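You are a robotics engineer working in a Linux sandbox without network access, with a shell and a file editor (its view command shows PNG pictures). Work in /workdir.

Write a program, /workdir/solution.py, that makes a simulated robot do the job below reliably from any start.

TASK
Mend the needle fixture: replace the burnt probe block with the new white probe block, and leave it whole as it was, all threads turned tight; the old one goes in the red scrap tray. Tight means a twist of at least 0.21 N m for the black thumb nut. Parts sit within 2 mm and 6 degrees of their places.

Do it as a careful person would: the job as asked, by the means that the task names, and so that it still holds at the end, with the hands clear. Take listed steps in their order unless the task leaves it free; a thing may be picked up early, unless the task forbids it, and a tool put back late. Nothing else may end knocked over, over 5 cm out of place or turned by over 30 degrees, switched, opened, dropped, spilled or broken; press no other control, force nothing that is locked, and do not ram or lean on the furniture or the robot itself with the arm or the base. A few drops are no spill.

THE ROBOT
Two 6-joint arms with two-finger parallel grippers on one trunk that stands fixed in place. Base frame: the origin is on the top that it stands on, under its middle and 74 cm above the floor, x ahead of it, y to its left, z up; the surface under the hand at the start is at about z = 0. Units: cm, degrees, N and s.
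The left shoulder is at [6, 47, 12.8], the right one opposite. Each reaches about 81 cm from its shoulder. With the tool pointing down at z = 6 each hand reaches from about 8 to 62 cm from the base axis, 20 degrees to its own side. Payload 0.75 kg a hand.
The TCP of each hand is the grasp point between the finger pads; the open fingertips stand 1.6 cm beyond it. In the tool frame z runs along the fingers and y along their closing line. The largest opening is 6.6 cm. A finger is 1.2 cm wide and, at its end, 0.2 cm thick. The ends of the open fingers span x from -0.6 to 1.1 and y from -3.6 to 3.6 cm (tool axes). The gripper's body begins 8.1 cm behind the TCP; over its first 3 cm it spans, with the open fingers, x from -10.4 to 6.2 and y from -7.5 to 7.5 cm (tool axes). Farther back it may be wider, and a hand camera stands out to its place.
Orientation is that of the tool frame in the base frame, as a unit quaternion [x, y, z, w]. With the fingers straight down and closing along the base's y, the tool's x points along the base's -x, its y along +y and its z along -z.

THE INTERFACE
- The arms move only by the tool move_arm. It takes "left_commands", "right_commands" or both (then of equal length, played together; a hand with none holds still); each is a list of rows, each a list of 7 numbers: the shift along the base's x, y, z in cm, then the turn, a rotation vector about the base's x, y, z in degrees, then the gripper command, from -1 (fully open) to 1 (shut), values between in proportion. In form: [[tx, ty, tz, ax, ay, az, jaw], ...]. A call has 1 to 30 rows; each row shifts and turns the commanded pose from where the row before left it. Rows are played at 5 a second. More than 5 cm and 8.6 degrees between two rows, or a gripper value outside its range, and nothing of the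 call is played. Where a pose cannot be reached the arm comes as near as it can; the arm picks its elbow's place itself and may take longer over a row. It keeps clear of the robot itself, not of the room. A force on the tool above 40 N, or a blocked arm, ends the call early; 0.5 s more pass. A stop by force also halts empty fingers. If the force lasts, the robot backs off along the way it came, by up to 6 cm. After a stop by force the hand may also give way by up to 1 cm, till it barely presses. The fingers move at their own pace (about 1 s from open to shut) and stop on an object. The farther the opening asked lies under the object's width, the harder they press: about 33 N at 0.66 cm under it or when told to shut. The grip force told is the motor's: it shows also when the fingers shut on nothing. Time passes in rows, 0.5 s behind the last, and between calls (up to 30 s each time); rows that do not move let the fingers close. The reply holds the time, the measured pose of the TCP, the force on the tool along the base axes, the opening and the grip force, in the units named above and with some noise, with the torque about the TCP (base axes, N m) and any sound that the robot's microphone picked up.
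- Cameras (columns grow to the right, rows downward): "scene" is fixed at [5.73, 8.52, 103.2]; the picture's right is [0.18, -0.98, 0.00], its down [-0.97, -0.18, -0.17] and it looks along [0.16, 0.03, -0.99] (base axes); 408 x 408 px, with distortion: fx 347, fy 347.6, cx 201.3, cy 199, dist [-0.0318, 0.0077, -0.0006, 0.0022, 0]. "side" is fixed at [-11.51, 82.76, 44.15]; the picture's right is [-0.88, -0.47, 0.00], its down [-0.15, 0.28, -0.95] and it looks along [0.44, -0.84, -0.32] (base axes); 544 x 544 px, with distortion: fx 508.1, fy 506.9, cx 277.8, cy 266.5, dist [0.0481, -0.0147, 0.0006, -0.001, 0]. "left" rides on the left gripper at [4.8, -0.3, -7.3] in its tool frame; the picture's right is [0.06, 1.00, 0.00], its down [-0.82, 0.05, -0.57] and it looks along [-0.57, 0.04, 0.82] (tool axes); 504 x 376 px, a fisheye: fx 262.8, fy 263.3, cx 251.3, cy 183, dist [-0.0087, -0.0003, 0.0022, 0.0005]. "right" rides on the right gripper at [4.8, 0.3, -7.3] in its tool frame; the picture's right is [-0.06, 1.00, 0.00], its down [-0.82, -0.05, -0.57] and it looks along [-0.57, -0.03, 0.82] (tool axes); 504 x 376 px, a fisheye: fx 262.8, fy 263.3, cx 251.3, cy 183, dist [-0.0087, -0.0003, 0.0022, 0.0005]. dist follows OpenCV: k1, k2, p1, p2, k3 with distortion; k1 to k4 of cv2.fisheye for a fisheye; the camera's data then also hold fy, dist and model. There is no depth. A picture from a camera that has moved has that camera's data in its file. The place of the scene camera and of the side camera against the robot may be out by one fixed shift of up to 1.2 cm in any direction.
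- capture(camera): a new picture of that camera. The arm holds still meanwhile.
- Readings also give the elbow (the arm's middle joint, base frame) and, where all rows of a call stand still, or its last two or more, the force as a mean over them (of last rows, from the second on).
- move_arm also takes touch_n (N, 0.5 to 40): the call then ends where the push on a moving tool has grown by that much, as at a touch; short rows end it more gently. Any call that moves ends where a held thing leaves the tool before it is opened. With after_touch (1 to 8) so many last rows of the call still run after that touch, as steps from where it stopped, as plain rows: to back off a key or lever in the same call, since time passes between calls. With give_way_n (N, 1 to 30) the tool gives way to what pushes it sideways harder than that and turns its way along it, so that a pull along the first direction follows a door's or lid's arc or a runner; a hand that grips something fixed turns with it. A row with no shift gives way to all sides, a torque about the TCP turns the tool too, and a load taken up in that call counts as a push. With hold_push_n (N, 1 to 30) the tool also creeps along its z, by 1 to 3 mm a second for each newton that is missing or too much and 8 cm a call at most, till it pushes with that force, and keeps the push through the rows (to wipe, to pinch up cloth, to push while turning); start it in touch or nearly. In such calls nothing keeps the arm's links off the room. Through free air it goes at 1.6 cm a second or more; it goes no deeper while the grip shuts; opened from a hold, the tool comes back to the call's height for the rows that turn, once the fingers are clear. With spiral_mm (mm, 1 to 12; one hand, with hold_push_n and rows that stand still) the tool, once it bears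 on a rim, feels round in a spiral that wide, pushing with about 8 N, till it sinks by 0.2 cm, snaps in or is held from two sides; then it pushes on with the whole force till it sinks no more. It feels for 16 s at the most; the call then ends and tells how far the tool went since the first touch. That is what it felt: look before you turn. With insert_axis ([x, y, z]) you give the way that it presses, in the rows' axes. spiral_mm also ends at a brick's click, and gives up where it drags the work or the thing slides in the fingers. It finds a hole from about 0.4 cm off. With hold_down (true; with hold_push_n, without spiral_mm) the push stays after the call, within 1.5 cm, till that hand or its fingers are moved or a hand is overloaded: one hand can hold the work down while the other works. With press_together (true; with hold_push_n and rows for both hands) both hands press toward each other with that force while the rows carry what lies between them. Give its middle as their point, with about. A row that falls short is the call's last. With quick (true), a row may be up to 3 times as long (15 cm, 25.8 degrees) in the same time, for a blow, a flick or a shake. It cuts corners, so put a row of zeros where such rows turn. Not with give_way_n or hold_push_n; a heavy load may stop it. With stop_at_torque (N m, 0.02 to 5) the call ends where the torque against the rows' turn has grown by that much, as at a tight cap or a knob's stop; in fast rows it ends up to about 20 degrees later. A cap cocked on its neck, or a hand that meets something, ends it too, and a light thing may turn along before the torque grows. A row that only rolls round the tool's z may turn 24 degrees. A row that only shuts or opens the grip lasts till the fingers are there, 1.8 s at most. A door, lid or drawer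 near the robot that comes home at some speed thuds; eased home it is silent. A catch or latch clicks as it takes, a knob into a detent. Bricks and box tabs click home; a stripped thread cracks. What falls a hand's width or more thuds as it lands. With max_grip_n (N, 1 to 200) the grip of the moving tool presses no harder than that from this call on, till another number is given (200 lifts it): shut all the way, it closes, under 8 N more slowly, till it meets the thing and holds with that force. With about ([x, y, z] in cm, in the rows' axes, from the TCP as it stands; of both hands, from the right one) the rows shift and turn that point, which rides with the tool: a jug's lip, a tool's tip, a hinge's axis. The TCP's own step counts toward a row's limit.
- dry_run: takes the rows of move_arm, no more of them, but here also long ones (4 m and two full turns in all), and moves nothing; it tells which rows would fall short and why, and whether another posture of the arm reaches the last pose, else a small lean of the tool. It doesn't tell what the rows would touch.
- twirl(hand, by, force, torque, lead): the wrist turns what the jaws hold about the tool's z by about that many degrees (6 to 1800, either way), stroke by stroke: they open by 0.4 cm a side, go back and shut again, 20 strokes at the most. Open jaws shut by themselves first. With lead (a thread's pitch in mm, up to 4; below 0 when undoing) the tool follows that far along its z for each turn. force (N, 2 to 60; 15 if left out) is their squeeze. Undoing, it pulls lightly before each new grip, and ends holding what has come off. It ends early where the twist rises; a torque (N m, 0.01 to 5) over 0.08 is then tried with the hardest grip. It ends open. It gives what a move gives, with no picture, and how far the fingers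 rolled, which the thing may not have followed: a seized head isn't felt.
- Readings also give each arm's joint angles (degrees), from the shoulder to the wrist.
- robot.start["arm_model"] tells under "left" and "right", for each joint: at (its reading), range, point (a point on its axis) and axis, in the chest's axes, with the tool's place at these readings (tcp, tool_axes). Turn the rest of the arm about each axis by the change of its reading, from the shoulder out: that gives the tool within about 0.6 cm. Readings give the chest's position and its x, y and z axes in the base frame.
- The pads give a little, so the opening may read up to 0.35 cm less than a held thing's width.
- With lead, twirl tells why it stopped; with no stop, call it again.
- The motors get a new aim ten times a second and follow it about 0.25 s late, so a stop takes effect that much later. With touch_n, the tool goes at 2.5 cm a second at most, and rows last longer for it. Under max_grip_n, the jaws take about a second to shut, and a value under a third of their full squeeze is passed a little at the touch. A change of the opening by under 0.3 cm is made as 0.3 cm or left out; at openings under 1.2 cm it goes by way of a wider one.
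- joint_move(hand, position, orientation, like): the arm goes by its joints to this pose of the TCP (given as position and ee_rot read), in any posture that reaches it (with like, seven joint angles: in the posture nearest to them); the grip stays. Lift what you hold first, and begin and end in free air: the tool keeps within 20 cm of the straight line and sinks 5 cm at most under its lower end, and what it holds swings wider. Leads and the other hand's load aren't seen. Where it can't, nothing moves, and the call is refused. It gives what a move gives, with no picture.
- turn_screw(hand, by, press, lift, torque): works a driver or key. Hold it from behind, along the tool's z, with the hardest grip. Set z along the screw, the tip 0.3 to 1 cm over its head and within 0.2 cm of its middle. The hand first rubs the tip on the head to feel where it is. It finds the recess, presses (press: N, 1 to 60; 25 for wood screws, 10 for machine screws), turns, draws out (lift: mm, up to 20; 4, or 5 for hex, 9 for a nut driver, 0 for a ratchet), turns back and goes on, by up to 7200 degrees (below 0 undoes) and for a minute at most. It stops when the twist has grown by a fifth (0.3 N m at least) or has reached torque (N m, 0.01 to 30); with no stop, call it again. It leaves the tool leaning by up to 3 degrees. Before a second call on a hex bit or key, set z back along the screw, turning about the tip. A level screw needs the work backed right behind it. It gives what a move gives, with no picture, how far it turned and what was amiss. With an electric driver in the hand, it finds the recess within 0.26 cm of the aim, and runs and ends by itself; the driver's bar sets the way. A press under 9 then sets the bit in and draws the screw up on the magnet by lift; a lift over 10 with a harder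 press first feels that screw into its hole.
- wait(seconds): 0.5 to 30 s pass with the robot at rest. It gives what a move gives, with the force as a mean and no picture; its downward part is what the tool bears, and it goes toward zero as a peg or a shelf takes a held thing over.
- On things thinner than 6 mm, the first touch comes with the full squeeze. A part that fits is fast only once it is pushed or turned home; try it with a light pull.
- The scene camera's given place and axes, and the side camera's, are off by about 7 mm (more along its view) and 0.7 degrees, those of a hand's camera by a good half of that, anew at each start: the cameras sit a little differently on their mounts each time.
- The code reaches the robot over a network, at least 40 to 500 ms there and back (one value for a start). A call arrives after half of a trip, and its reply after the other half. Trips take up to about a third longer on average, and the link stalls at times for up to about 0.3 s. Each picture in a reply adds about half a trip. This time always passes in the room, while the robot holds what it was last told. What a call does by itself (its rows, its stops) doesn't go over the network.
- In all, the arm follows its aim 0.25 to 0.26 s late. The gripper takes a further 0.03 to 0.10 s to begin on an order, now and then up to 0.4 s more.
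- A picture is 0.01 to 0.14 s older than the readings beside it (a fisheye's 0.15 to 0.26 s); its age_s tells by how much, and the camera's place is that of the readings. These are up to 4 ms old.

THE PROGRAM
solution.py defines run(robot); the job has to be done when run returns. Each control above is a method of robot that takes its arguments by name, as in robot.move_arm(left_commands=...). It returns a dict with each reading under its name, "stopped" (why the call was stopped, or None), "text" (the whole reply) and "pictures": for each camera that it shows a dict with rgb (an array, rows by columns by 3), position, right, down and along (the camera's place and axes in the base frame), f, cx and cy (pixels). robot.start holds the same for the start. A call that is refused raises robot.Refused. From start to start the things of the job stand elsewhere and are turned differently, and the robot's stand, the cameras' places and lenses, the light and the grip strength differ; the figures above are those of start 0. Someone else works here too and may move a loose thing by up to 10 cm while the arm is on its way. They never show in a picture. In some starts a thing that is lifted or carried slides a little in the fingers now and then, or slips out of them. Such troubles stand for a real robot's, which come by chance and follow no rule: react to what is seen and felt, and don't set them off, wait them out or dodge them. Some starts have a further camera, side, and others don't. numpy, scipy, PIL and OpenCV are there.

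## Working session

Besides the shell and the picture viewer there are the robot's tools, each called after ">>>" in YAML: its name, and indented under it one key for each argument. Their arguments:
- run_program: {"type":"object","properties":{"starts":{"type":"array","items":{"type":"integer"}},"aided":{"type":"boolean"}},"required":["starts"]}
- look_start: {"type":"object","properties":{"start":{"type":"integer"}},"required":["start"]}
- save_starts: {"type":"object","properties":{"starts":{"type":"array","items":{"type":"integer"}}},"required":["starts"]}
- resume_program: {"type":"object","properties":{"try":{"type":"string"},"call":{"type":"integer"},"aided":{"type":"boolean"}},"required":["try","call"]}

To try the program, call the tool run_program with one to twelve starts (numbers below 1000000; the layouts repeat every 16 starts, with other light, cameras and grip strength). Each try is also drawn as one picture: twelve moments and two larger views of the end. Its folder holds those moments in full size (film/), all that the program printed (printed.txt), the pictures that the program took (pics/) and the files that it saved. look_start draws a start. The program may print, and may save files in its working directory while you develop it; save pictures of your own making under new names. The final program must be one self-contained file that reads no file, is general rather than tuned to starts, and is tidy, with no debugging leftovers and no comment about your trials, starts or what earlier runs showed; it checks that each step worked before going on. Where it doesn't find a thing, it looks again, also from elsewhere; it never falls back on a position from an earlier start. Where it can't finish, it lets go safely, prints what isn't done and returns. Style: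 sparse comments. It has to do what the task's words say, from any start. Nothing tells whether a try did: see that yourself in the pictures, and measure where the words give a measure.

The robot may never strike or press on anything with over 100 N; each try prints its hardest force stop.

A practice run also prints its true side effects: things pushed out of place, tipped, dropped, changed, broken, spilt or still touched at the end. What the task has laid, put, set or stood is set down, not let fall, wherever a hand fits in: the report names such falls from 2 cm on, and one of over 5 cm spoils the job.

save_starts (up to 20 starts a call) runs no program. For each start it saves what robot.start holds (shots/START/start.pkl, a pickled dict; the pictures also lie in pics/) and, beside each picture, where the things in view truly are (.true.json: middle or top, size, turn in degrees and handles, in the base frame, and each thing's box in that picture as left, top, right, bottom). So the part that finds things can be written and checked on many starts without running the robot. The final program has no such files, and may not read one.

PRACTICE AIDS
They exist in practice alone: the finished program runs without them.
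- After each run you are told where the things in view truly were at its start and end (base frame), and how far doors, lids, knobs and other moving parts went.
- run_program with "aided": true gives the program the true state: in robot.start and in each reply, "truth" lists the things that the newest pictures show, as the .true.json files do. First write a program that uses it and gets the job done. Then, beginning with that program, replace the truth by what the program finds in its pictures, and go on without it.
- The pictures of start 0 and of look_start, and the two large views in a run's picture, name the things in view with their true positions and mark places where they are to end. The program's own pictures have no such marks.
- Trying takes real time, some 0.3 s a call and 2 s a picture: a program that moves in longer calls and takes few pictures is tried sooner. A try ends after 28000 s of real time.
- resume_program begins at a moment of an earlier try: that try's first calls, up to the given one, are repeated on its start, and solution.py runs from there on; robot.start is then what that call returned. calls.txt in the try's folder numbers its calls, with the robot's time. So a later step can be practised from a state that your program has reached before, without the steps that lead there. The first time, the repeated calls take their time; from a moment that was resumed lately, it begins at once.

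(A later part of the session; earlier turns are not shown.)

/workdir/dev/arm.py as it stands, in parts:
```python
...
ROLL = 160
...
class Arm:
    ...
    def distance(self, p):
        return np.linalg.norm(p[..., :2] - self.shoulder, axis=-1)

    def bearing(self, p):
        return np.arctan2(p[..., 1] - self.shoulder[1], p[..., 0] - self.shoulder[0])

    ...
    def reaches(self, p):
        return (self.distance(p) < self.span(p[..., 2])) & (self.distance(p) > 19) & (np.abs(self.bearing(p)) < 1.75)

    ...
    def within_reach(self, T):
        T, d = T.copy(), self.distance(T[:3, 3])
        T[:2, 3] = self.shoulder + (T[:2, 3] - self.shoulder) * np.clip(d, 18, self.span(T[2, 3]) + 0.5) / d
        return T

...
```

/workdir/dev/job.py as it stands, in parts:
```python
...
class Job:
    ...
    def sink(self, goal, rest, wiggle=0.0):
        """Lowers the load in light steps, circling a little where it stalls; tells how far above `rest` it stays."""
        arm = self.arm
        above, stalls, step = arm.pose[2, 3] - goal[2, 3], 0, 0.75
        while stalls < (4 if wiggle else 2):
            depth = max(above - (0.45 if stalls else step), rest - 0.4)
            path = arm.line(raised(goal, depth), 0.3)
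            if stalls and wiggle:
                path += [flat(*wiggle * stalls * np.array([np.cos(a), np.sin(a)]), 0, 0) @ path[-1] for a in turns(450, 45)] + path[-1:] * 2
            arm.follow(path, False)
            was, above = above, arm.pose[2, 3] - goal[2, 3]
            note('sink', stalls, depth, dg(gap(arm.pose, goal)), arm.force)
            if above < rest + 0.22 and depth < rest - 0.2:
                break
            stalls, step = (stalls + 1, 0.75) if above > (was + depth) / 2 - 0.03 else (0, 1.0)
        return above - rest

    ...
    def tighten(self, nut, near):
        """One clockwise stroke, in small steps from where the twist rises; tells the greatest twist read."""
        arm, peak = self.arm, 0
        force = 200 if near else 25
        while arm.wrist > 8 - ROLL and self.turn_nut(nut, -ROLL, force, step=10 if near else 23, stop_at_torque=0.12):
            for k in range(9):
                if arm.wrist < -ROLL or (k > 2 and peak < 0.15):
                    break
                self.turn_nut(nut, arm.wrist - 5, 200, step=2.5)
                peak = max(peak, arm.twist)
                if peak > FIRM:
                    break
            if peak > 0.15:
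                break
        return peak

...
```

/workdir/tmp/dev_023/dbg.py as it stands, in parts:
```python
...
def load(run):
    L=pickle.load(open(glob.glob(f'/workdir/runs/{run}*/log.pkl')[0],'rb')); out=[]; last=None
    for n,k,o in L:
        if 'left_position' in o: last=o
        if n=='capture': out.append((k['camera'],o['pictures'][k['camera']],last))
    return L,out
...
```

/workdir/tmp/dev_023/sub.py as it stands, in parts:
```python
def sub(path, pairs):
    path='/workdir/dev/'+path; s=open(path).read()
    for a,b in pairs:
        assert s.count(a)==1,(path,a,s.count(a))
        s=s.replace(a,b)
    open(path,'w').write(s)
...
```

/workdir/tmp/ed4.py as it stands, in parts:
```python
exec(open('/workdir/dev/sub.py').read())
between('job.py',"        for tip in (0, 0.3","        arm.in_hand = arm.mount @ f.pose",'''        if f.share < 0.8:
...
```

```bash
cd /workdir; cat dev/vis.py dev/parts.py dev/find.py
```

```text
class View:
    """A picture with its lens."""

    def __init__(self, pic):
        self.rgb = np.asarray(pic['rgb'], np.float32)
        self.soft = cv2.GaussianBlur(self.rgb, (0, 0), 0.6)
        self.f = np.array([pic['f'], pic.get('fy', pic['f'])])
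        self.c = np.array([pic['cx'], pic['cy']])
        self.k = np.r_[pic.get('dist', []), np.zeros(5)]
        self.fisheye = pic.get('model') == 'fisheye'
        axes = np.array([pic['right'], pic['down'], pic['along']]).T
        self.given = pose_of(Rot.from_matrix(axes).as_matrix(), pic['position'])
        self.size = np.array(self.rgb.shape[1::-1])

    def project(self, P):
        xy, z, k = P[..., :2], P[..., 2], self.k
        if self.fisheye:
            r = np.maximum(np.linalg.norm(xy, axis=-1), 1e-9)
            a = np.arctan2(r, z)
            s = a * a
            uv = xy * (a * (1 + s * (k[0] + s * (k[1] + s * (k[2] + s * k[3])))) / r)[..., None]
        else:
            x, y = np.moveaxis(np.clip(xy / np.maximum(z, 1e-3)[..., None], -1.5, 1.5), -1, 0)
            s = x * x + y * y
            g = 1 + s * (k[0] + s * (k[1] + s * k[4]))
            uv = np.stack([x * g + 2 * k[2] * x * y + k[3] * (s + 2 * x * x),
                           y * g + 2 * k[3] * x * y + k[2] * (s + 2 * y * y)], -1)
        return uv * self.f + self.c

    def inside(self, uv, margin=3):
        ok = np.all((uv > margin) & (uv < self.size - 1 - margin), -1)
        if self.fisheye:
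            ok &= np.linalg.norm(uv - self.c, axis=-1) < 1.0 * self.f[0]
        return ok

    def sample(self, uv, image=None):
        image = self.soft if image is None else image
        m = uv.reshape(-1, uv.shape[-2], 2).astype(np.float32)
        out = cv2.remap(image, m, None, cv2.INTER_CUBIC, borderMode=cv2.BORDER_REPLICATE)
        return out.reshape(uv.shape[:-1] + image.shape[2:])


# the way the colour changes on stepping onto a face; ANY takes every step
STEPS = np.array([[0, 0, 0], [-1, 2, -1], [1, 1, -2], [-1, 0, 1], [-1, -1, -1], [1, 1, 1], [2, -1, -1]], float)
STEPS[1:] /= np.linalg.norm(STEPS[1:], axis=1)[:, None]
ANY, GREEN, YELLOW, BLUE, DARK, LIGHT, RED = range(7)
X, Y, Z = np.eye(3)


class Shape:
    """Points on the edges of a part, and the boxes that hide what lies behind it."""

    def __init__(self):
        self.rows, self.boxes = [], []

    def points(self, P, T, inward, face, kind, hidden=None, weight=1.0):
        """`face` must look at the camera and `hidden` away from it for the edge to count."""
        n = len(P)
        cols = [P, T, inward, face, np.zeros(3) if hidden is None else hidden, [kind], [weight]]
        self.rows.append(np.hstack([np.broadcast_to(c, (n, np.shape(c)[-1])) for c in cols]))

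    def line(self, a, b, inward, face, kind, hidden=None, weight=1.0, pitch=0.3, trim=0.15):
        a, b = np.array(a, float), np.array(b, float)
        length = np.linalg.norm(b - a)
        s = np.linspace(trim, length - trim, max(2, int(round(length / pitch))))
        self.points(a + s[:, None] * (b - a) / length, (b - a) / length, inward, face, kind, hidden, weight)

    def frame(self, x, y, z, half_x, half_y, kind, hole=False, crease=None, **more):
        for n, t, h, w in ((X, Y, half_x, half_y), (Y, X, half_y, half_x)):
            for s in (-1, 1):
                mid = np.array([x, y, z]) + s * h * n
                out = -s * n if hole else s * n
                ends = mid - w * t, mid + w * t
                if crease is None:
                    self.line(*ends, -out, Z, kind, **more)
                else:
                    self.line(*ends, -out, Z, kind, hidden=out, **more)
                    self.line(*ends, -out, out - 0.15 * Z, crease, **dict(more, weight=0.5))

    def belt(self, x, y, z, half_x, half_y, inward, kind, slant=0.0, **more):
        for n, t, h, w in ((X, Y, half_x, half_y), (Y, X, half_y, half_x)):
            for s in (-1, 1):
                mid = np.array([x, y, z]) + s * h * n
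                self.line(mid - w * t, mid + w * t, inward, s * n - slant * Z, kind, **more)

    def uprights(self, x, y, z0, z1, half_x, half_y, kind, **more):
        for sx in (-1, 1):
            for sy in (-1, 1):
                ends = [[x + sx * half_x, y + sy * half_y, z] for z in (z0, z1)]
                self.line(*ends, -sy * Y, sx * X, kind, hidden=sy * Y, **more)
                self.line(*ends, -sx * X, sy * Y, kind, hidden=sx * X, **more)

    def ring(self, x, y, z, radius, kind, side=0, count=32, weight=1.0):
        """A level circle: side 1 counts where the wall is seen, -1 where it isn't."""
        a = np.arange(count) * 2 * np.pi / count
        out = np.c_[np.cos(a), np.sin(a), 0 * a]
        self.points([x, y, z] + radius * out, np.cross(Z, out), Z if side > 0 else -out,
                    out if side > 0 else Z, kind, out if side < 0 else None, weight)

    def box(self, x, y, z0, z1, half_x, half_y):
        self.boxes.append((np.array([x - half_x, y - half_y, z0]), np.array([x + half_x, y + half_y, z1])))

    def table(self):
        return np.vstack(self.rows)


def shaded(P, eye, boxes, pad=-0.03):
    """Which points have one of the boxes between them and the eye."""
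    out = np.zeros(len(P), bool)
    d = eye - P
    d = np.where(np.abs(d) < 1e-9, 1e-9, d)
    for lo, hi in boxes:
        a, b = (lo - pad - P) / d, (hi + pad - P) / d
        near, far = np.minimum(a, b).max(1), np.maximum(a, b).min(1)
        out |= (far > np.maximum(near, 0)) & (near < 1)
    return out


def seen_edges(view, shape, T, mask=None, others=()):
    """The edge points in sight with the part at T (camera frame): rows, pixels and inward normals."""
    E = shape.table()
    eye = inv(T)[:3, 3]
    ray = eye - E[:, :3]
    ray /= np.linalg.norm(ray, axis=1)[:, None]
    front = (ray * E[:, 9:12]).sum(1)
    E = E[(front >= 0) & ((ray * E[:, 12:15]).sum(1) <= 0)]
    E = E[~shaded(E[:, :3], eye, shape.boxes)]
    for other, pose in others:
        E = E[~shaded(apply(inv(pose) @ T, E[:, :3]), inv(pose)[:3, 3], other.boxes, 0.12)]
    uv = view.project(apply(T, E[:, :3]))
    ok = view.inside(uv)
    if mask is not None:
        at = np.clip(np.round(uv).astype(int), 0, view.size - 1)
        ok &= mask[at[:, 1], at[:, 0]] == 0
    E, uv = E[ok], uv[ok]
    t = view.project(apply(T, E[:, :3] + 0.01 * E[:, 3:6])) - uv
    n = np.c_[-t[:, 1], t[:, 0]] / np.maximum(np.linalg.norm(t, axis=1), 1e-9)[:, None]
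    side = ((view.project(apply(T, E[:, :3] + 0.01 * E[:, 6:9])) - uv) * n).sum(1)
    return E, uv, n * np.where(side < 0, -1, 1)[:, None]


def find_steps(view, E, uv, n, reach):
    """Offset along the normal and strength of the likeliest colour step at each edge point."""
    s = np.arange(-reach - 1, reach + 1.01, 0.5)
    t = np.c_[n[:, 1], -n[:, 0]]
    line = uv[:, None] + s[None, :, None] * n[:, None]
    profile = sum(view.sample(line + k * t[:, None]) for k in (-1.2, 0, 1.2)) / 3
    slope, s = profile[:, 2:] - profile[:, :-2], s[1:-1]
    kind = E[:, 15].astype(int)
    size = np.linalg.norm(slope, axis=2)
    signed = np.einsum('nsc,nc->ns', slope, STEPS[kind])
    g = np.where(kind[:, None] == ANY, size, signed)
    peak = (g[:, 1:-1] >= g[:, :-2]) & (g[:, 1:-1] > g[:, 2:])
    score = peak * np.sqrt(np.maximum(g[:, 1:-1], 0)) * np.exp(-0.5 * (s[1:-1] / reach) ** 2)
    i, r = score.argmax(1) + 1, np.arange(len(E))
    strength = np.where(score.max(1) > 0, g[r, i], 0)
    j = np.clip(i[:, None] + np.arange(-2, 3), 1, len(s) - 2)
    j = j[r, size[r[:, None], j].argmax(1)]
    crest = (size[r, j] >= size[r, j - 1]) & (size[r, j] >= size[r, j + 1])
    a, b, c = (np.where(crest, size[r, j + k], g[r, i + k]) for k in (-1, 0, 1))
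    part = np.clip(0.5 * (a - c) / np.minimum(a - 2 * b + c, -1e-6), -0.5, 0.5)
    return s[np.where(crest, j, i)] + 0.5 * part, strength


def nudge(d, pivot):
    R = rot(d[3:])
    return pose_of(R, d[:3] + pivot - R @ pivot)


def edge_slopes(view, T, P, n, pivot):
    """How far the points move along their normals as the part shifts and turns about the pivot."""
    Q = apply(T, P)
    uv = view.project(Q)
    g = np.stack([((view.project(Q + 1e-3 * a) - uv) * n).sum(1) for a in T[:3, :3].T], 1) / 1e-3
    return np.c_[g, np.cross(P - pivot, g)]


def fit(view, shape, T0, sigma, mask=None, others=(), reaches=(8, 5, 3, 2, 2), pivot=(0, 0, 0), start=None):
    """Pose of a part in the camera frame, from its edges; sigma says how far it may lie from T0."""
    pivot, prior = np.array(pivot, float), np.diag(1 / np.square(sigma))
    T = T0 if start is None else start
    share, count, H = 0, 0, prior
    for reach in reaches:
        E, uv, n = seen_edges(view, shape, T, mask, others)
        if len(E) < 8:
            return Fit(T, 0, 0, prior)
        offset, strength = find_steps(view, E, uv, n, reach)
        goal = uv + offset[:, None] * n
        trust = E[:, 16] * np.clip((strength - 2) / 6, 0, 1)
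        for scale in np.maximum(0.5, reach * np.array([0.6, 0.4, 0.25, 0.2])):
            miss = ((goal - view.project(apply(T, E[:, :3]))) * n).sum(1)
            w = trust / (1 + (miss / scale) ** 2) ** 2 / (2 * scale) ** 2
            J = edge_slopes(view, T, E[:, :3], n, pivot)
            D = inv(T0) @ T
            off = np.r_[apply(D, pivot) - pivot, rotvec(D[:3, :3])]
            H = J.T @ (w[:, None] * J) + prior
            T = T @ nudge(np.linalg.solve(H, J.T @ (w * miss) - prior @ off), pivot)
        good = (np.abs(miss) < 1) & (strength > 3)
        share, count = E[good, 16].sum() / E[:, 16].sum(), int(good.sum())
    return Fit(T, share, count, H)


class Fit:
    def __init__(self, pose, share, count, info):
        self.pose, self.share, self.count = pose, share, count
        self.spread = np.sqrt(np.diag(np.linalg.inv(info)))


def best_shifts(view, shape, T, mask=None, others=(), reach=30, keep=3):
    """Poses like T, moved across the view to where the part's edges meet colour steps."""
    E, uv, n = seen_edges(view, shape, T, mask, others)
    if len(E) < 8:
        return [T]
    blur = cv2.GaussianBlur(view.rgb, (0, 0), 2.0)
    gx, gy = (cv2.Sobel(blur, cv2.CV_32F, *d) / 8 for d in ((1, 0), (0, 1)))
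    E, uv, n = (a[::max(1, len(E) // 200)] for a in (E, uv, n))
    Q = apply(T, E[:, :3])
    depth = np.median(np.linalg.norm(Q, axis=1))
    steps = np.arange(-reach, reach + 1, 2.0) * depth / view.f[0]
    shifts = np.stack(np.meshgrid(steps, steps, [0], indexing='ij'), -1).reshape(-1, 3) @ T[:3, :3].T
    at = view.project(Q[None] + shifts[:, None])
    slope = view.sample(at, gx) * n[:, :1] + view.sample(at, gy) * n[:, 1:]
    kind = E[:, 15].astype(int)
    g = np.where(kind == ANY, 0.3 * np.linalg.norm(slope, axis=2), (slope * STEPS[kind]).sum(2))
    score = (np.tanh(g / 4) * view.inside(at)).sum(1).reshape(len(steps), -1).astype(np.float32)
    tops = np.flatnonzero(score == cv2.dilate(score, np.ones((5, 5))))
    tops = tops[np.argsort(-score.ravel()[tops])][:keep]
    return [pose_of(T[:3, :3], T[:3, 3] + shifts[i]) for i in tops]


def locate(view, shape, T0, sigma, mask=None, others=(), reach=30, pivot=(0, 0, 0)):
    starts = best_shifts(view, shape, T0, mask, others, reach)
    fits = [fit(view, shape, T0, sigma, mask, others, pivot=pivot, start=s) for s in starts + [T0]]
    return max(fits, key=lambda f: f.count * f.share)
FINGER = np.array([[0.598, -0.007, 1.662], [-0.305, -0.006, 1.614], [-0.162, 0.011, 1.510],
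                   [-2.433, 0.643, -4.751], [0.879, 0.247, 1.585], [1.778, 2.191, -2.902]])
STUD_X, STUD_TOP = 8.8, 7.0
BASE_TOP, POCKET_FLOOR = 3.0, 1.8
PLATE_HEIGHT, BLOCK_HEIGHT, NUT_HEIGHT, NUT_RADIUS, BORE = 2.6, 2.7, 1.5, 1.46, 0.425
NUT_SEAT = BASE_TOP + PLATE_HEIGHT


def finger_shape(width):
    s = Shape()
    for k in (-1, 1):
        W = (FINGER + [0, width / 2, 0]) * [1, k, 1]
        s.line(W[0], W[1], k * Y, np.zeros(3), DARK, pitch=0.08, trim=0.12)
        s.line(W[2], W[3], k * Y, np.zeros(3), DARK, pitch=0.15)
        s.line(W[4], W[5], -X, np.zeros(3), DARK, pitch=0.12)
    return s


def finger_mask(view, T, width):
    mask = np.zeros(view.rgb.shape[:2], np.uint8)
    outline = np.vstack([FINGER[[0, 1, 3]], [[-3.3, 0.9, -7], [-1, 8, -7], [2.5, 9, -5], [2.3, 2.4, -3.4]], FINGER[[5, 4]]])
    for k in (-1, 1):
        pts = (outline + [0, width / 2, 0]) * [1, k, 1]
        P = np.vstack([np.linspace(a, b, 12) for a, b in zip(pts, np.roll(pts, -1, 0))])
        cv2.fillPoly(mask, [np.round(view.project(apply(T, P))).astype(np.int32)], 1)
    return cv2.dilate(mask, np.ones((7, 7), np.uint8))


def add_plate(s, z, bores=(-1, 1)):
    top, under = z + PLATE_HEIGHT, z + 1.7
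    s.frame(0, 0, top, 10, 2.7, GREEN, crease=ANY)
    s.uprights(0, 0, z, top, 10, 2.7, GREEN)
    for x in (-5, 0, 5):
        s.frame(x, 0, top, 1.54, 0.99, LIGHT, hole=True)
    for k in bores:
        s.ring(k * STUD_X, 0, top, BORE, DARK, count=16)
    for k in (-1, 1):
        s.line([k * 10, -2.7, z], [k * 10, 2.7, z], Z, k * X, GREEN)
        s.line([-7.6, k * 2.7, under], [7.6, k * 2.7, under], Z, k * Y, GREEN)
        for j in (-1, 1):
            s.line([j * 7.6, k * 2.7, z], [j * 10, k * 2.7, z], Z, k * Y, GREEN)
        s.box(k * STUD_X, 0, z, top, 1.2, 2.7)
    s.box(0, 0, under, top, 10, 2.7)
    return s


def nut_shape():
    s = Shape()
    s.ring(0, 0, NUT_HEIGHT, NUT_RADIUS, DARK, -1, count=48)
    s.ring(0, 0, 0.54, NUT_RADIUS, DARK, 1, count=48)
    s.ring(0, 0, NUT_HEIGHT, BORE, DARK, count=20)
    s.box(0, 0, 0.55, NUT_HEIGHT, 1.0, 1.0)
    return s


def block_shape():
    s = Shape()
    s.frame(0, 0, BLOCK_HEIGHT, 1.8, 1.3, ANY, crease=ANY, pitch=0.15)
    s.uprights(0, 0, 0, BLOCK_HEIGHT, 1.8, 1.3, ANY, pitch=0.2)
    s.belt(0, 0, 0, 1.8, 1.3, Z, ANY, pitch=0.15)
    s.box(0, 0, 0, BLOCK_HEIGHT, 1.8, 1.3)
    s.box(0, 0, BLOCK_HEIGHT, 4.1, 1.4, 0.75)
    return s


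def tray_shape():
    s = Shape()
    for n, t, h, w in ((X, Y, 6.5, 5), (Y, X, 5, 6.5)):
        for out in (-n, n):
            rim, foot, wall = h * out + 2.8 * Z, (h - 0.2) * out, out - 0.07 * Z
            s.line(rim - w * t, rim + w * t, -out, Z, RED, hidden=wall, trim=1)
            s.line(foot - w * t, foot + w * t, Z, wall, RED, trim=1.2)
    return s


def fixture_shape(plate, loose=False):
    """The fixture with or without its plate; a loose plate only hides things."""
    s = Shape()
    s.frame(0, 0, BASE_TOP, 11, 5.2, ANY)
    s.belt(0, 0, POCKET_FLOOR, 11, 5.2, -Z, BLUE, 0.1)
    s.belt(0, 0, 0, 11, 5.2, Z, BLUE, 0.1, weight=0.3)
    s.frame(0, -4.18, BASE_TOP, 4.57, 0.53, YELLOW)
    s.box(0, 0, 0, BASE_TOP, 11, 5.2)
    for k in (-1, 1):
        for j in (-1, 1):
            s.ring(k * 9.98, j * 4.29, 3.28, 0.12, DARK, count=8)
        if plate:
            s.box(k * STUD_X, 0, NUT_SEAT + 0.3, 8.0, 1.3, 1.3)
        else:
            s.frame(k * 5, 0, 4.49, 1.8, 1.3, YELLOW if k > 0 else BLUE, crease=ANY)
            s.box(k * 5, 0, BASE_TOP, 4.49, 1.8, 1.3)
            s.box(k * 5, 0, 4.5, 5.9, 1.3, 0.75)
            s.box(k * STUD_X, 0, BASE_TOP, STUD_TOP, 0.3, 0.3)
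    if not plate:
        s.box(0, 0, BASE_TOP, 4.5, 1.8, 1.3)
        s.box(0, 0, 4.5, 5.9, 1.3, 0.75)
    elif loose:
        s.box(0, 0, BASE_TOP, NUT_SEAT, 10.15, 2.85)
    else:
        add_plate(s, BASE_TOP, ())
    return s
CELL = 0.25


def chart(view, eye, centre, half, z, mask=None):
    """The plane at height z seen from above: log colour against the table's, where it is in sight, and the points."""
    steps = np.arange(-half, half + CELL / 2, CELL)
    P = np.stack(np.meshgrid(centre[0] + steps, centre[1] + steps, [z], indexing='xy'), -1)[:, :, 0]
    Q = apply(inv(eye), P)
    uv = view.project(Q)
    seen = view.inside(uv, 1) & (Q[..., 2] > 1)
    log = np.log(view.soft + 12)
    grey = (np.ptp(log, axis=2) < 0.4) & (log[..., 1] > 4.2)
    if mask is not None:
        seen &= view.sample(uv, mask) == 0
    return view.sample(uv, log) - np.median(log[grey] if grey.any() else log[0], axis=0), seen, P


def ramp(x, low, high):
    return np.clip((x - low) / (high - low), 0, 1)


def green(c):
    return ramp(np.minimum(c[..., 1] - c[..., 0], c[..., 1] - c[..., 2]), 0.03, 0.1)


def red(c):
    return ramp(c[..., 0] - c[..., 1], 0.5, 0.9)


def yellow(c):
    return ramp(c[..., :2].min(-1) - c[..., 2], 0.4, 0.9)


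def blue(c):
    return ramp(c[..., 2] - c[..., 0], 0.4, 0.9)


def cream(c):
    return ramp(c[..., :2].min(-1) - c[..., 2], 0.03, 0.2) * ramp(c[..., 1], -0.7, -0.4) * (1 - red(c))


def brown(c):
    return ramp(-c[..., 1], 0.2, 0.6) * (1 - red(c))


def black(c):
    return ramp(-c.max(-1), 0.2, 0.7)


def unlike_table(c):
    return np.maximum(ramp(np.abs(c.mean(-1) + 0.08), 0.25, 0.6), ramp(np.ptp(c, axis=-1), 0.1, 0.25))


def stencil(boxes, yaw, reach):
    """Mean over the first box, less the ones that follow; a box is x, y and its half sizes."""
    steps = np.arange(-round(reach / CELL), round(reach / CELL) + 1) * CELL
    P = np.stack(np.meshgrid(steps, steps), -1) @ rot([0, 0, yaw])[:2, :2]
    inside = [np.all(np.abs(P - b[:2]) <= b[2:], -1) for b in np.array(boxes, float)]
    k = (inside[0] & ~np.any(inside[1:], 0)).astype(np.float32)
    return k / k.sum()


def search(view, eye, pattern, centre, radius, mask=None, keep=3):
    """Likely poses of a thing on the table, best first, each with its score."""
    height, reach, yaws, terms = pattern
    c, seen, P = chart(view, eye, centre, radius + reach, height, mask)
    maps = [np.where(seen, tint(c), 0.2).astype(np.float32) for gain, tint, _ in terms]
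    scores = np.array([sum(gain * cv2.filter2D(m, -1, stencil(boxes, yaw, reach)) for m, (gain, _, boxes) in zip(maps, terms))
                       for yaw in yaws])
    best = scores.max(0).astype(np.float32)
    best[np.linalg.norm(P[..., :2] - centre[:2], axis=-1) > radius] = -1
    tops = np.argwhere((best == cv2.dilate(best, np.ones((15, 15)))) & (best > 0.25))
    tops = sorted(map(tuple, tops), key=lambda i: -best[i])[:keep]
    return [(flat(*P[i][:2], 0, yaws[scores[(slice(None),) + i].argmax()]), best[i]) for i in tops]


class BareTable:
    """Where a picture shows the bare table top."""

    def __init__(self, view, eye):
        c, seen, P = chart(view, eye, (25, 0), 50, 0)
        c = cv2.GaussianBlur(c, (0, 0), 1.5)
        slope = np.hypot(*(np.abs(np.gradient(c, CELL, axis=a)).max(-1) for a in (0, 1)))
        plain = seen & (slope < 0.13) & (np.abs(c.mean(-1) + 0.15) < 0.4) & (np.ptp(c, axis=-1) < 0.15)
        plain = cv2.morphologyEx(plain.astype(np.uint8), cv2.MORPH_OPEN, cv2.getStructuringElement(cv2.MORPH_ELLIPSE, (11, 11)))
        labels = cv2.connectedComponents(plain)[1]
        self.bare = (labels > 0) & (np.bincount(labels.ravel())[labels] * CELL ** 2 > 300)
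        self.corner = P[0, 0, :2]

    def at(self, points):
        i = np.clip(np.round((points[..., :2] - self.corner) / CELL).astype(int), 0, len(self.bare) - 1)
        return self.bare[i[..., 1], i[..., 0]]

    def block(self, p, radius):
        rows, columns = np.indices(self.bare.shape) * CELL
        self.bare &= np.hypot(self.corner[0] + columns - p[0], self.corner[1] + rows - p[1]) > radius

    def around(self, p, radius):
        a = turns(360, 10)
        return self.at(p[:2] + radius * np.c_[np.cos(a), np.sin(a)]).mean()


def turns(span, step):
    return np.radians(np.arange(0, span, step))


WINDOWS = [(x, 0, 1.6, 1.1) for x in (-5, 0, 5)]
PLATE_TERMS = [(1, green, [(0, 0, 10, 2.7)] + WINDOWS), (-0.5, green, [(0, 0, 12, 4.7), (0, 0, 10.3, 3)])]
SHUT_PATTERN = 5.3, 13, turns(360, 4), PLATE_TERMS + [(0.5, yellow, [(0, -4.8, 5, 2)])]
OPEN_PATTERN = 4.0, 9, turns(360, 6), [(0.5, blue, [(-5, 0, 1.8, 1.3)]), (0.5, yellow, [(5, 0, 1.8, 1.3)]),
                                       (0.8, yellow, [(0, -4.2, 4.6, 1.2)])]
PLATE_PATTERN = 2.6, 13, turns(180, 4), PLATE_TERMS
TRAY_PATTERN = 2.4, 10.5, turns(180, 6), [(1, red, [(0, 0, 6.5, 5)]), (-0.5, red, [(0, 0, 8, 6.5), (0, 0, 6.5, 5)])]
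AROUND = [(0, 0, 4.5, 4.5), (0, 0, 3, 3)]
WHITE_PATTERN = 2.7, 5, [0], [(1, cream, [(0, 0, 1.3, 1.3)]), (-1, cream, AROUND), (-0.4, unlike_table, AROUND)]
BURNT_PATTERN = 2.4, 5, [0], [(1, brown, [(0, 0, 1.4, 1.4)]), (-0.7, unlike_table, AROUND)]
SCRAP_PATTERN = 2.8, 3, [0], [(1, brown, [(0, 0, 1.3, 1.3)])]
NUT_PATTERN = 1.4, 4, [0], [(1, black, [(0, 0, 1.1, 1.1)]), (-0.7, unlike_table, [(0, 0, 3, 3), (0, 0, 2, 2)])]
```

```bash
cd /workdir; ls runs/ | tail -15; grep -n -B14 -A12 SNAG runs/025_start92/notes.txt | cut -c1-220 | head -80
```

```text
024_start88
024_start90
024_start94
025_start82
025_start83
025_start84
025_start85
025_start86
025_start87
025_start88
025_start89
025_start90
025_start91
025_start92
025_start94
272-[387 698] see 207 0.90 [-0.02 -0.01  0.01  0.07 -0.15  0.  ] [ 37.57  10.77  -0.02 -79.89   0.16] [0.01 0.01 0.02]
273-[387 698] seated 46 0.68 [ 0.01 -0.    0.24  0.   -0.    0.  ]
274-[391 704] centre [-0.07  0.11  0.15 -0.08  0.04  0.06] [0.14 1.41 0.49 0.14 0.34 0.08]
275-[392 708] turned False [-4.2  5.9 -0.2] 0.06 2.81 -158.12
276-      truth needl[37.9, 10.8, 3.5]-80/0 white[37.5, 10.8, 3.9]100/0 green[37.5, 10.7, 4.3]-80/0 black[36.0, 19.4, 6.4]84/0 black[39.1, 2.1, 6.5]166/0 burnt[19.4, 12.5, 2.5]-121/0
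277-[396 714] see 236 0.96 [-0.02 -0.02  0.01  0.11 -0.16  0.  ] [ 37.6   10.76  -0.02 -80.13   0.19] [0.01 0.01 0.02]
278-[396 714] seated 50 0.74 [ 0.06  0.01  0.24  0.   -0.   -0.  ]
279-[398 718] centre [ 0.08 -0.17  0.04 -0.16  0.11  0.13] [0.14 1.51 0.5  0.14 0.34 0.08]
280-[399 722] turned True [-4.6  3.6  2.9] -0.15 2.58 -104.95
281-[400 723] turned False [-0.9 -2.   2.6] 0.15 2.58 -108.50
282-[401 725] turned False [ 0.9 -2.2  2.5] 0.20 2.56 -113.34
283-[402 726] turned False [ 3.7 -5.4  0.3] 0.28 2.51 -117.92
284-[403 728] turned False [ 2.8 -7.  -0.2] 0.28 2.47 -122.82
285-[404 729] turned False [-0.4 -3.1 -0.2] 0.31 2.41 -127.71
286:[404 729] SNAG the fingers missed the nut
287-      truth needl[37.6, 10.8, 3.5]-81/0 white[37.2, 10.8, 3.9]99/0 green[37.2, 10.7, 4.3]-82/0 black[35.9, 19.4, 6.4]82/0 black[38.5, 2.0, 6.4]-92/0 burnt[19.4, 12.5, 2.5]-121/0
288-[411 741] see 251 1.00 [-0.03  0.02 -0.04 -0.11 -0.17 -0.  ] [ 37.2   10.8    0.06 -81.53   0.2 ] [0.01 0.01 0.02]
289-[413 746] see 214 1.00 [-0.02  0.04  0.02 -0.14 -0.18 -0.09] [ 37.21  10.76  -0.   -81.45   0.22] [0.01 0.01 0.02]
290-[414 746] see 214 1.00 [-0.01  0.02  0.04 -0.16 -0.18 -0.05] [ 37.21  10.76  -0.02 -81.45   0.23] [0.01 0.01 0.02]
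291-[414 746] seated 53 0.93 [-0.02  0.02 -0.03  0.   -0.   -0.  ]
292-[418 753] centre [-0.09  0.17 -0.49  1.02  0.64 -1.18] [0.16 1.64 0.36 0.19 0.27 0.3 ]
293-[419 755] turned True [ 1.3 -2.8  6.7] -0.19 2.79 66.40
294-[420 756] turned False [ 0.6 -0.9  1.9] 0.31 2.79 63.99
295-[421 757] turned False [-3.5  5.2 -0.3] 0.36 2.79 59.18
296-[422 759] turned False [-3.4  5.1 -0.7] 0.35 2.79 54.26
297-[423 760] turned False [-4.7  4.   1.1] 0.37 2.79 49.26
298-      truth needl[37.5, 10.8, 3.5]-82/0 white[37.1, 10.8, 3.9]98/0 green[37.1, 10.7, 4.3]-82/0 black[35.9, 19.5, 6.4]82/0 black[38.4, 2.1, 6.4]-108/0 burnt[19.4, 12.5, 2.5]-121/0
```

```bash
cd /workdir; cat tmp/v2.py tmp/v1.py; python3 tmp/v2.py 025_start92 0 386 405 | cut -c1-260; grep -h "turned" runs/025_*/notes.txt | awk '{print $(NF-1)}' | sort | uniq -c
```

```text
import sys
exec(open('/workdir/dev/dbg.py').read())
L,c=load(sys.argv[1]); first=int(sys.argv[2])
for j in range(int(sys.argv[3]),int(sys.argv[4])+1):
    n,k,o=L[j-first]
    if n=='move_arm':
        h='left' if 'left_commands' in k else 'right'; rows=np.array(k[h+'_commands'])
        print(j,len(rows),rows[:,:6].sum(0),{a:b for a,b in k.items() if 'comm' not in a},o[h+'_position'],o[h+'_joint angles'],o[h+'_contact_force'],o[h+'_ft_torque'],o[h+'_width'],(o['stopped'] or '')[:60], [l for l in o['text'].split('\n') if 'sound' in l or 'heard' in l])
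import sys
exec(open('/workdir/dev/dbg.py').read())
run=sys.argv[1]; first=int(sys.argv[2]); L=load(run)[0]
ims=[]
for c in sys.argv[3:]:
    n,k,o=L[int(c)-first]; v=View(o['pictures'][k['camera']]); im=draw(v,[],f=1.3); cv2.putText(im,c,(5,25),0,1,(0,255,255),2); ims.append(im)
cv2.imwrite('/workdir/tmp/a.png',grid(ims,3))
386 14 [  0.     0.     0.    -3.98   3.57 319.2 ] {} [39.01, 2.09, 8.26] [53.4, 47.1, 0.0, 44.1, 0.7, 89.6, 160.8] [1.2, -2.9, 0.5] [0.07, -0.04, 0.03] 4.07  []
388 3 [ 0.05 -0.15  1.61 -2.11 -1.52 -0.29] {} [39.1, 2.0, 8.62] [53.3, 46.2, 0.0, 45.1, 0.9, 88.4, 160.8] [4.9, -8.4, 0.5] [0.12, 0.05, -0.02] 4.07  []
389 3 [ 0.01  0.06 -0.26  0.07  0.02 -0.04] {} [39.16, 2.04, 8.33] [53.3, 46.1, 0.0, 45.8, 0.9, 87.7, 160.7] [6.3, -8.9, 1.0] [0.13, 0.04, 0.01] 4.07  []
390 3 [-0.02  0.04 -0.13  0.15  0.03 -0.03] {} [39.1, 2.17, 8.2] [53.2, 45.8, 0.0, 46.6, 0.9, 87.3, 160.7] [6.7, -7.6, 1.2] [0.1, 0.0, 0.02] 4.07  []
391 1 [ 0.06 -0.08 -1.11  0.74  0.55  0.  ] {} [39.04, 2.24, 8.21] [53.2, 45.8, 0.0, 46.6, 0.9, 87.6, 160.7] [-3.7, 3.5, -0.8] [0.0, 0.01, 0.0] 4.07  []
392 15 [   0.      0.      0.      9.1   -10.05 -319.37] {'max_grip_n': 25, 'stop_at_torque': 0.12} [39.09, 2.2, 8.36] [53.3, 44.7, 0.0, 48.4, 0.7, 85.7, -158.1] [-4.2, 5.9, -0.2] [0.0, -0.17, 0.06] 2.81  []
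394 4 [-0.09  0.15  0.21  1.35  0.97  0.86] {} [39.03, 2.37, 9.2] [53.3, 45.2, 0.0, 45.8, 0.6, 88.8, -158.2] [-6.4, 6.0, -0.9] [-0.06, -0.08, -0.03] 4.12  []
395 14 [  0.     0.     0.    -3.83   2.38 319.12] {} [39.05, 2.11, 8.7] [53.3, 47.3, 0.0, 43.0, 0.8, 90.7, 160.1] [2.9, -4.1, 1.3] [0.04, -0.01, 0.01] 4.12  []
397 3 [ 0.1  -0.24  1.02 -2.1  -1.36 -0.9 ] {} [39.19, 1.99, 8.29] [53.3, 47.0, 0.0, 44.3, 0.9, 88.9, 160.2] [5.3, -8.1, 0.0] [0.1, 0.01, 0.03] 4.12  []
398 1 [ 0.06 -0.08 -1.2   0.81  0.6   0.  ] {} [39.21, 1.91, 8.11] [53.2, 46.9, 0.0, 44.7, 1.0, 88.3, 160.2] [1.9, -2.1, -0.3] [0.04, 0.01, -0.01] 4.12  []
399 15 [   0.      0.      0.      7.98   -9.62 -318.86] {'max_grip_n': 25, 'stop_at_torque': 0.12} [39.58, 2.4, 8.03] [53.1, 45.5, 0.0, 47.5, -0.3, 86.1, -105.0] [-4.6, 3.6, 2.9] [-0.34, -0.02, -0.15] 2.58 stopped in row 15 (left hand): the torque grew by the
400 3 [ 0.    0.    0.    0.07 -0.04 -5.  ] {'max_grip_n': 200} [39.6, 2.35, 8.03] [53.1, 45.5, 0.0, 47.5, -0.3, 86.0, -108.5] [-0.9, -2.0, 2.6] [0.22, 0.12, 0.15] 2.58  []
401 3 [ 0.    0.    0.    0.07 -0.04 -5.  ] {'max_grip_n': 200} [39.6, 2.29, 8.03] [53.1, 45.5, 0.0, 47.5, -0.2, 85.8, -113.3] [0.9, -2.2, 2.5] [0.26, 0.08, 0.2] 2.56  []
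402 3 [ 0.    0.    0.    0.07 -0.04 -5.  ] {'max_grip_n': 200} [39.69, 2.24, 8.04] [53.1, 45.5, 0.0, 47.5, -0.3, 85.5, -118.0] [3.7, -5.4, 0.3] [0.22, -0.03, 0.28] 2.51  []
403 3 [ 0.    0.    0.    0.07 -0.04 -5.  ] {'max_grip_n': 200} [39.67, 2.18, 8.02] [53.1, 45.5, 0.0, 47.5, -0.1, 85.5, -122.9] [2.8, -7.0, -0.2] [0.13, -0.01, 0.28] 2.47  []
404 3 [ 0.    0.    0.    0.07 -0.04 -5.  ] {'max_grip_n': 200} [39.61, 2.11, 8.03] [53.1, 45.5, 0.0, 47.5, 0.2, 85.5, -127.8] [-0.4, -3.1, -0.2] [0.02, -0.08, 0.31] 2.41  []
      1 2.41
      1 2.47
      1 2.51
      1 2.56
      2 2.58
     16 2.79
     20 2.80
     56 2.81
     56 2.82
     50 2.83
     14 2.84
     35 2.85
     18 2.86
     23 2.87
     39 2.88
     35 2.89
     53 2.90
     13 2.91
```

```bash
cd /workdir; grep -h "turned" runs/02[1-5]_*/notes.txt | awk '{print $(NF-1)}' | sort | uniq -c | tr '\n' ';'; echo; grep -n -B12 -A6 SNAG runs/025_start88/notes.txt | cut -c1-200 | head -70; grep -n -B10 -A3 SNAG runs/025_start91/notes.txt | cut -c1-200
```

```text
      2 2.41;      1 2.47;      1 2.51;      1 2.56;      2 2.58;      2 2.67;     33 2.79;     69 2.80;    278 2.81;    160 2.82;    135 2.83;     73 2.84;     68 2.85;    118 2.86;     78 2.87;    194 2.88;    174 2.89;    130 2.90;     35 2.91;
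145-[208 407] see 159 0.99 [ 0.   -0.02  0.01 -0.13  0.43  0.08] [  35.69   15.41   -0.01 -103.1     0.44] [0.01 0.01 0.01]
146-[208 407] line up 0.05 1.48 [-0.02 -0.03 -0.07 -0.25 -0.2   0.04]
147-[209 410] sink 0 0.73 [-0.06 -0.01  0.86 -0.25 -0.19 -0.14] [2.3 0.2 2.5]
148-[210 411] sink 0 -0.14 [-0.02 -0.02 -0.   -0.26 -0.18 -0.17] [ 1.7 -2.2  2.2]
149-[211 413] sink 0 -0.40 [-0.02  0.01 -0.15 -0.29 -0.34 -0.18] [ 1.2 -1.4 10.5]
150-      truth needl[35.7, 15.2, 3.5]-103/0 white[35.3, 15.3, 3.9]-103/1 green[3.6, 19.9, 1.3]-103/0 black[29.8, 35.0, 0.8]-88/0 black[21.5, 21.0, 0.8]-109/0 burnt[15.7, 8.2, 2.5]-85/0
151-[215 418] see 202 0.97 [ 0.08  0.02  0.03 -0.13  0.51  0.  ] [  35.72   15.41   -0.03 -102.95    0.51] [0.01 0.01 0.02]
152-[215 418] seated 112 0.97 [ 0.08 -0.03 -0.07 -0.24 -1.1  -0.24]
153-MARK 7 call 215
154-[215 418] ===== put the plate back
155-[218 424] plate 195 0.89 [   4.09   20.1     0.06 -103.04    0.31]
156-[222 430] plate 114 0.88 [   0.31   24.27   -0.21 -108.1     0.5 ]
157:[222 430] SNAG the guide plate is out of reach
158-      truth needl[35.7, 15.2, 3.5]-103/0 white[35.3, 15.3, 3.9]-103/0 green[0.0, 24.1, 1.3]-108/0 black[29.8, 35.0, 0.8]-88/0 black[21.5, 21.0, 0.8]-109/0 burnt[15.7, 8.2, 2.5]-85/0
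159:[226 441] SNAG the guide plate is out of reach
160-      truth needl[35.7, 15.2, 3.5]-103/0 white[35.3, 15.3, 3.9]-103/0 green[0.0, 24.1, 1.3]-108/0 black[29.8, 35.0, 0.8]-88/0 black[21.5, 21.0, 0.8]-109/0 burnt[15.7, 8.2, 2.5]-85/0
161:[229 444] SNAG the guide plate is out of reach
162-      truth needl[35.7, 15.2, 3.5]-103/0 white[35.3, 15.3, 3.9]-103/0 green[0.0, 24.1, 1.3]-108/0 black[29.8, 35.0, 0.8]-88/0 black[21.5, 21.0, 0.8]-109/0 burnt[15.7, 8.2, 2.5]-85/0
163:[232 447] SNAG the guide plate is out of reach
164-      truth needl[35.7, 15.2, 3.5]-103/0 white[35.3, 15.3, 3.9]-103/0 green[0.0, 24.1, 1.3]-108/0 black[29.8, 35.0, 0.8]-88/0 black[21.5, 21.0, 0.8]-109/0 burnt[15.7, 8.2, 2.5]-85/0
165:[235 451] SNAG the guide plate is out of reach
166-      truth needl[35.7, 15.2, 3.5]-103/0 white[35.3, 15.3, 3.9]-103/0 green[0.0, 24.1, 1.3]-108/0 black[29.8, 35.0, 0.8]-88/0 black[21.5, 21.0, 0.8]-109/0 burnt[15.7, 8.2, 2.5]-85/0
167:[238 454] SNAG the guide plate is out of reach
168-      truth needl[35.7, 15.2, 3.5]-103/0 white[35.3, 15.3, 3.9]-103/0 green[0.0, 24.1, 1.3]-108/0 black[29.8, 35.0, 0.8]-88/0 black[21.5, 21.0, 0.8]-109/0 burnt[15.7, 8.2, 2.5]-85/0
3-[0 0] ===== find the fixture and the tray
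4-[5 17] see 527 0.89 [ 0.49 -0.    0.13  0.01  1.95  0.01] [  32.41   22.9     0.01 -117.79    0.05] [0.04 0.02 0.03]
5-[7 21] see 403 0.86 [-0.14 -0.04  0.05  0.14  0.1  -0.17] [  32.61   22.91   -0.04 -118.18    0.08] [0.04 0.02 0.03]
6-[10 29] see 604 0.94 [ 0.81 -0.02  0.09  0.06  3.05  0.03] [  33.13   22.37    0.02 -115.94    0.1 ] [0.01 0.01 0.02]
7-[12 33] see 386 0.90 [-0.24 -0.18 -0.11  0.04 -0.01 -0.08] [  33.23   22.58    0.05 -117.22    0.01] [0.01 0.02 0.02]
8-[12 33] survey [  33.23   22.58    0.05 -117.22    0.01] [ 31.48   0.83   0.   168.     0.  ] [23.75 -9.    0.    0.    0.  ] [-1.02 -0.67  0.  ]
9-MARK 1 call 12
10-[12 33] ===== find the white block
11-[16 41] small white block 107 0.96 [23.15 -8.51 -0.07 -1.92  0.06]
12-[19 45] small white block 22 0.21 [23.61 -8.17  0.03 -4.49  0.07]
13:[19 45] SNAG the white block is not where it was
14-      truth needl[33.7, 22.3, 3.5]-120/0 white[16.5, -2.7, 2.1]5/0 green[33.4, 22.5, 4.3]-120/0 black[37.9, 30.1, 6.4]-120/0 black[29.0, 14.9, 6.4]-120/0 burnt[33.4, 22.5, 3.9]-120/0
15-[23 52] small white block 108 0.95 [16.09 -2.71 -0.12  6.57  0.52]
16-MARK 2 call 23
--
126-[192 374] lift 0.71 [-2.2  0.6 -3. ]
127-[193 375] lift 1.92 [ 0.5 -0.6 -3.9]
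128-[194 376] lift 2.73 [ 0.  -0.3 -3.7]
129-[195 376] held 64 0.89 [-0.05 -0.01  0.03  0.   -0.   -0.01]
130-[197 380] held 69 0.95 [ 0.01  0.01 -0.03  0.   -0.   -0.05]
131-[197 380] tray 101 0.94 [ 31.23   1.26  -0.26 170.72   0.23] [0.01 0.03]
132-[199 383] held 74 0.99 [ 0.01  0.01 -0.03  0.01  0.   -0.07]
133-[199 383] tray 78 0.82 [ 31.23   1.29  -0.25 170.71   0.24] [0.02 0.03]
134-[201 387] sink 0 1.48 [ 0.1  -0.19  1.86 -0.66 -0.29  0.26] [-0.3 -0.4  1.9]
135-[202 388] sink 1 1.41 [ 0.06 -0.08  1.64 -0.5  -0.3   0.27] [-1.   1.4 -0.1]
136:[202 388] SNAG the burnt block did not reach the floor of the tray
137-      truth needl[33.7, 22.4, 3.5]-120/0 white[16.5, -2.7, 2.1]5/0 green[5.7, 19.3, 1.3]-105/0 black[17.3, 22.2, 0.8]-64/0 black[13.3, 13.3, 0.8]-50/0 burnt[31.3, 1.2, 3.9]-100/1
138-[205 391] held 70 0.95 [ 0.01  0.01 -0.04  0.01  0.   -0.1 ]
139-[207 393] held 67 0.93 [ 0.01  0.01 -0.04  0.01  0.   -0.12]
```

```bash
cd /workdir; cat dev/sub.py; python3 - <<'E'
exec(open('/workdir/dev/sub.py').read())
sub('arm.py',[("(self.distance(p) > 19) & (np.abs(self.bearing(p)) < 1.75)","(self.distance(p) > 16) & (np.abs(self.bearing(p)) < 2.3)"),
 ("np.clip(d, 18, self.span","np.clip(d, 15.5, self.span")])
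sub('job.py',[("while stalls < (4 if wiggle else 2):","while stalls < 4:"),
("""            for k in range(9):
                if arm.wrist < -ROLL""","""            for k in range(9):
                if arm.width < nut.width - 0.22:
                    return 0
                if arm.wrist < -ROLL""")])
E
python3 - <<'E'
import pickle,numpy as np
s=pickle.load(open('/workdir/shots/0/start.pkl','rb'))
print(s['arm_model']['left']['range'])
E
./mk.sh 025_start88/mark_7
```

```text
def sub(path, pairs):
    path='/workdir/dev/'+path; s=open(path).read()
    for a,b in pairs:
        assert s.count(a)==1,(path,a,s.count(a))
        s=s.replace(a,b)
    open(path,'w').write(s)
def between(path,a,b,new):
    path='/workdir/dev/'+path; s=open(path).read()
    assert s.count(a)==1,(a,s.count(a)); i=s.index(a); j=s.index(b,i+len(a)) if b else len(s)
    open(path,'w').write(s[:i]+new+s[j:])
[[-175.0, 175.0], [-104.0, 70.0], [0.0, 0.0], [2.0, 178.0], [-175.0, 175.0], [-105.0, 126.0], [-175.0, 175.0]]
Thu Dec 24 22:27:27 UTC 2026
```

>>> resume_program:
  try: "025_start88"
  call: 215
  aided: true

```text
start 88: the program ran to its end; ended at 755 s after 180 calls; force stops 0; side effects: none; picture: runs/026_start88/film.png
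truly, at the start (base frame, cm): needle fixture middle [35.8, 15.1, 3.5], turned -102.0 degrees; blue probe block middle [36.5, 20.1, 3.9], turned -102.0 degrees; white probe block middle [20.4, -5.5, 2.1], turned -49.0 degrees; yellow probe block middle [34.3, 10.3, 3.9], turned -102.0 degrees; green guide plate middle [35.4, 15.2, 4.3], turned -102.0 degrees; black thumb nut middle [37.3, 23.8, 6.4], turned -102.0 degrees; black thumb nut middle [33.5, 6.6, 6.4], turned -102.0 degrees; burnt probe block middle [35.4, 15.2, 3.9], turned -102.0 degrees; red scrap tray top [15.8, 8.2, 0.4], turned 94.0 degrees; fixture leaflet middle [56.9, 6.4, 13.3], turned -85.0 degrees; red scrap tray middle [15.8, 8.2, 1.4], turned 94.0 degrees; needle bin middle [63.5, 57.0, 3.0], turned -90.0 degrees
truly, at the end (base frame, cm): needle fixture middle [35.7, 15.2, 3.5], turned -102.0 degrees; blue probe block middle [36.4, 20.1, 3.9], turned -102.0 degrees; white probe block middle [35.3, 15.3, 3.9], turned -102.0 degrees; yellow probe block middle [34.3, 10.4, 3.9], turned -102.0 degrees; green guide plate middle [35.4, 15.3, 4.3], turned -102.0 degrees; black thumb nut middle [37.2, 23.9, 6.4], turned 84.0 degrees; black thumb nut middle [33.5, 6.7, 6.4], turned -125.0 degrees; burnt probe block middle [15.7, 8.2, 2.5], turned -85.0 degrees; red scrap tray top [15.8, 8.2, 0.4], turned 94.0 degrees; red scrap tray middle [15.8, 8.2, 1.4], turned 94.0 degrees; needle bin middle [63.5, 57.0, 3.0], turned -90.0 degrees
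nut tightened to 0.49 N m as read
nut tightened to 0.39 N m as read
ALL DONE
```

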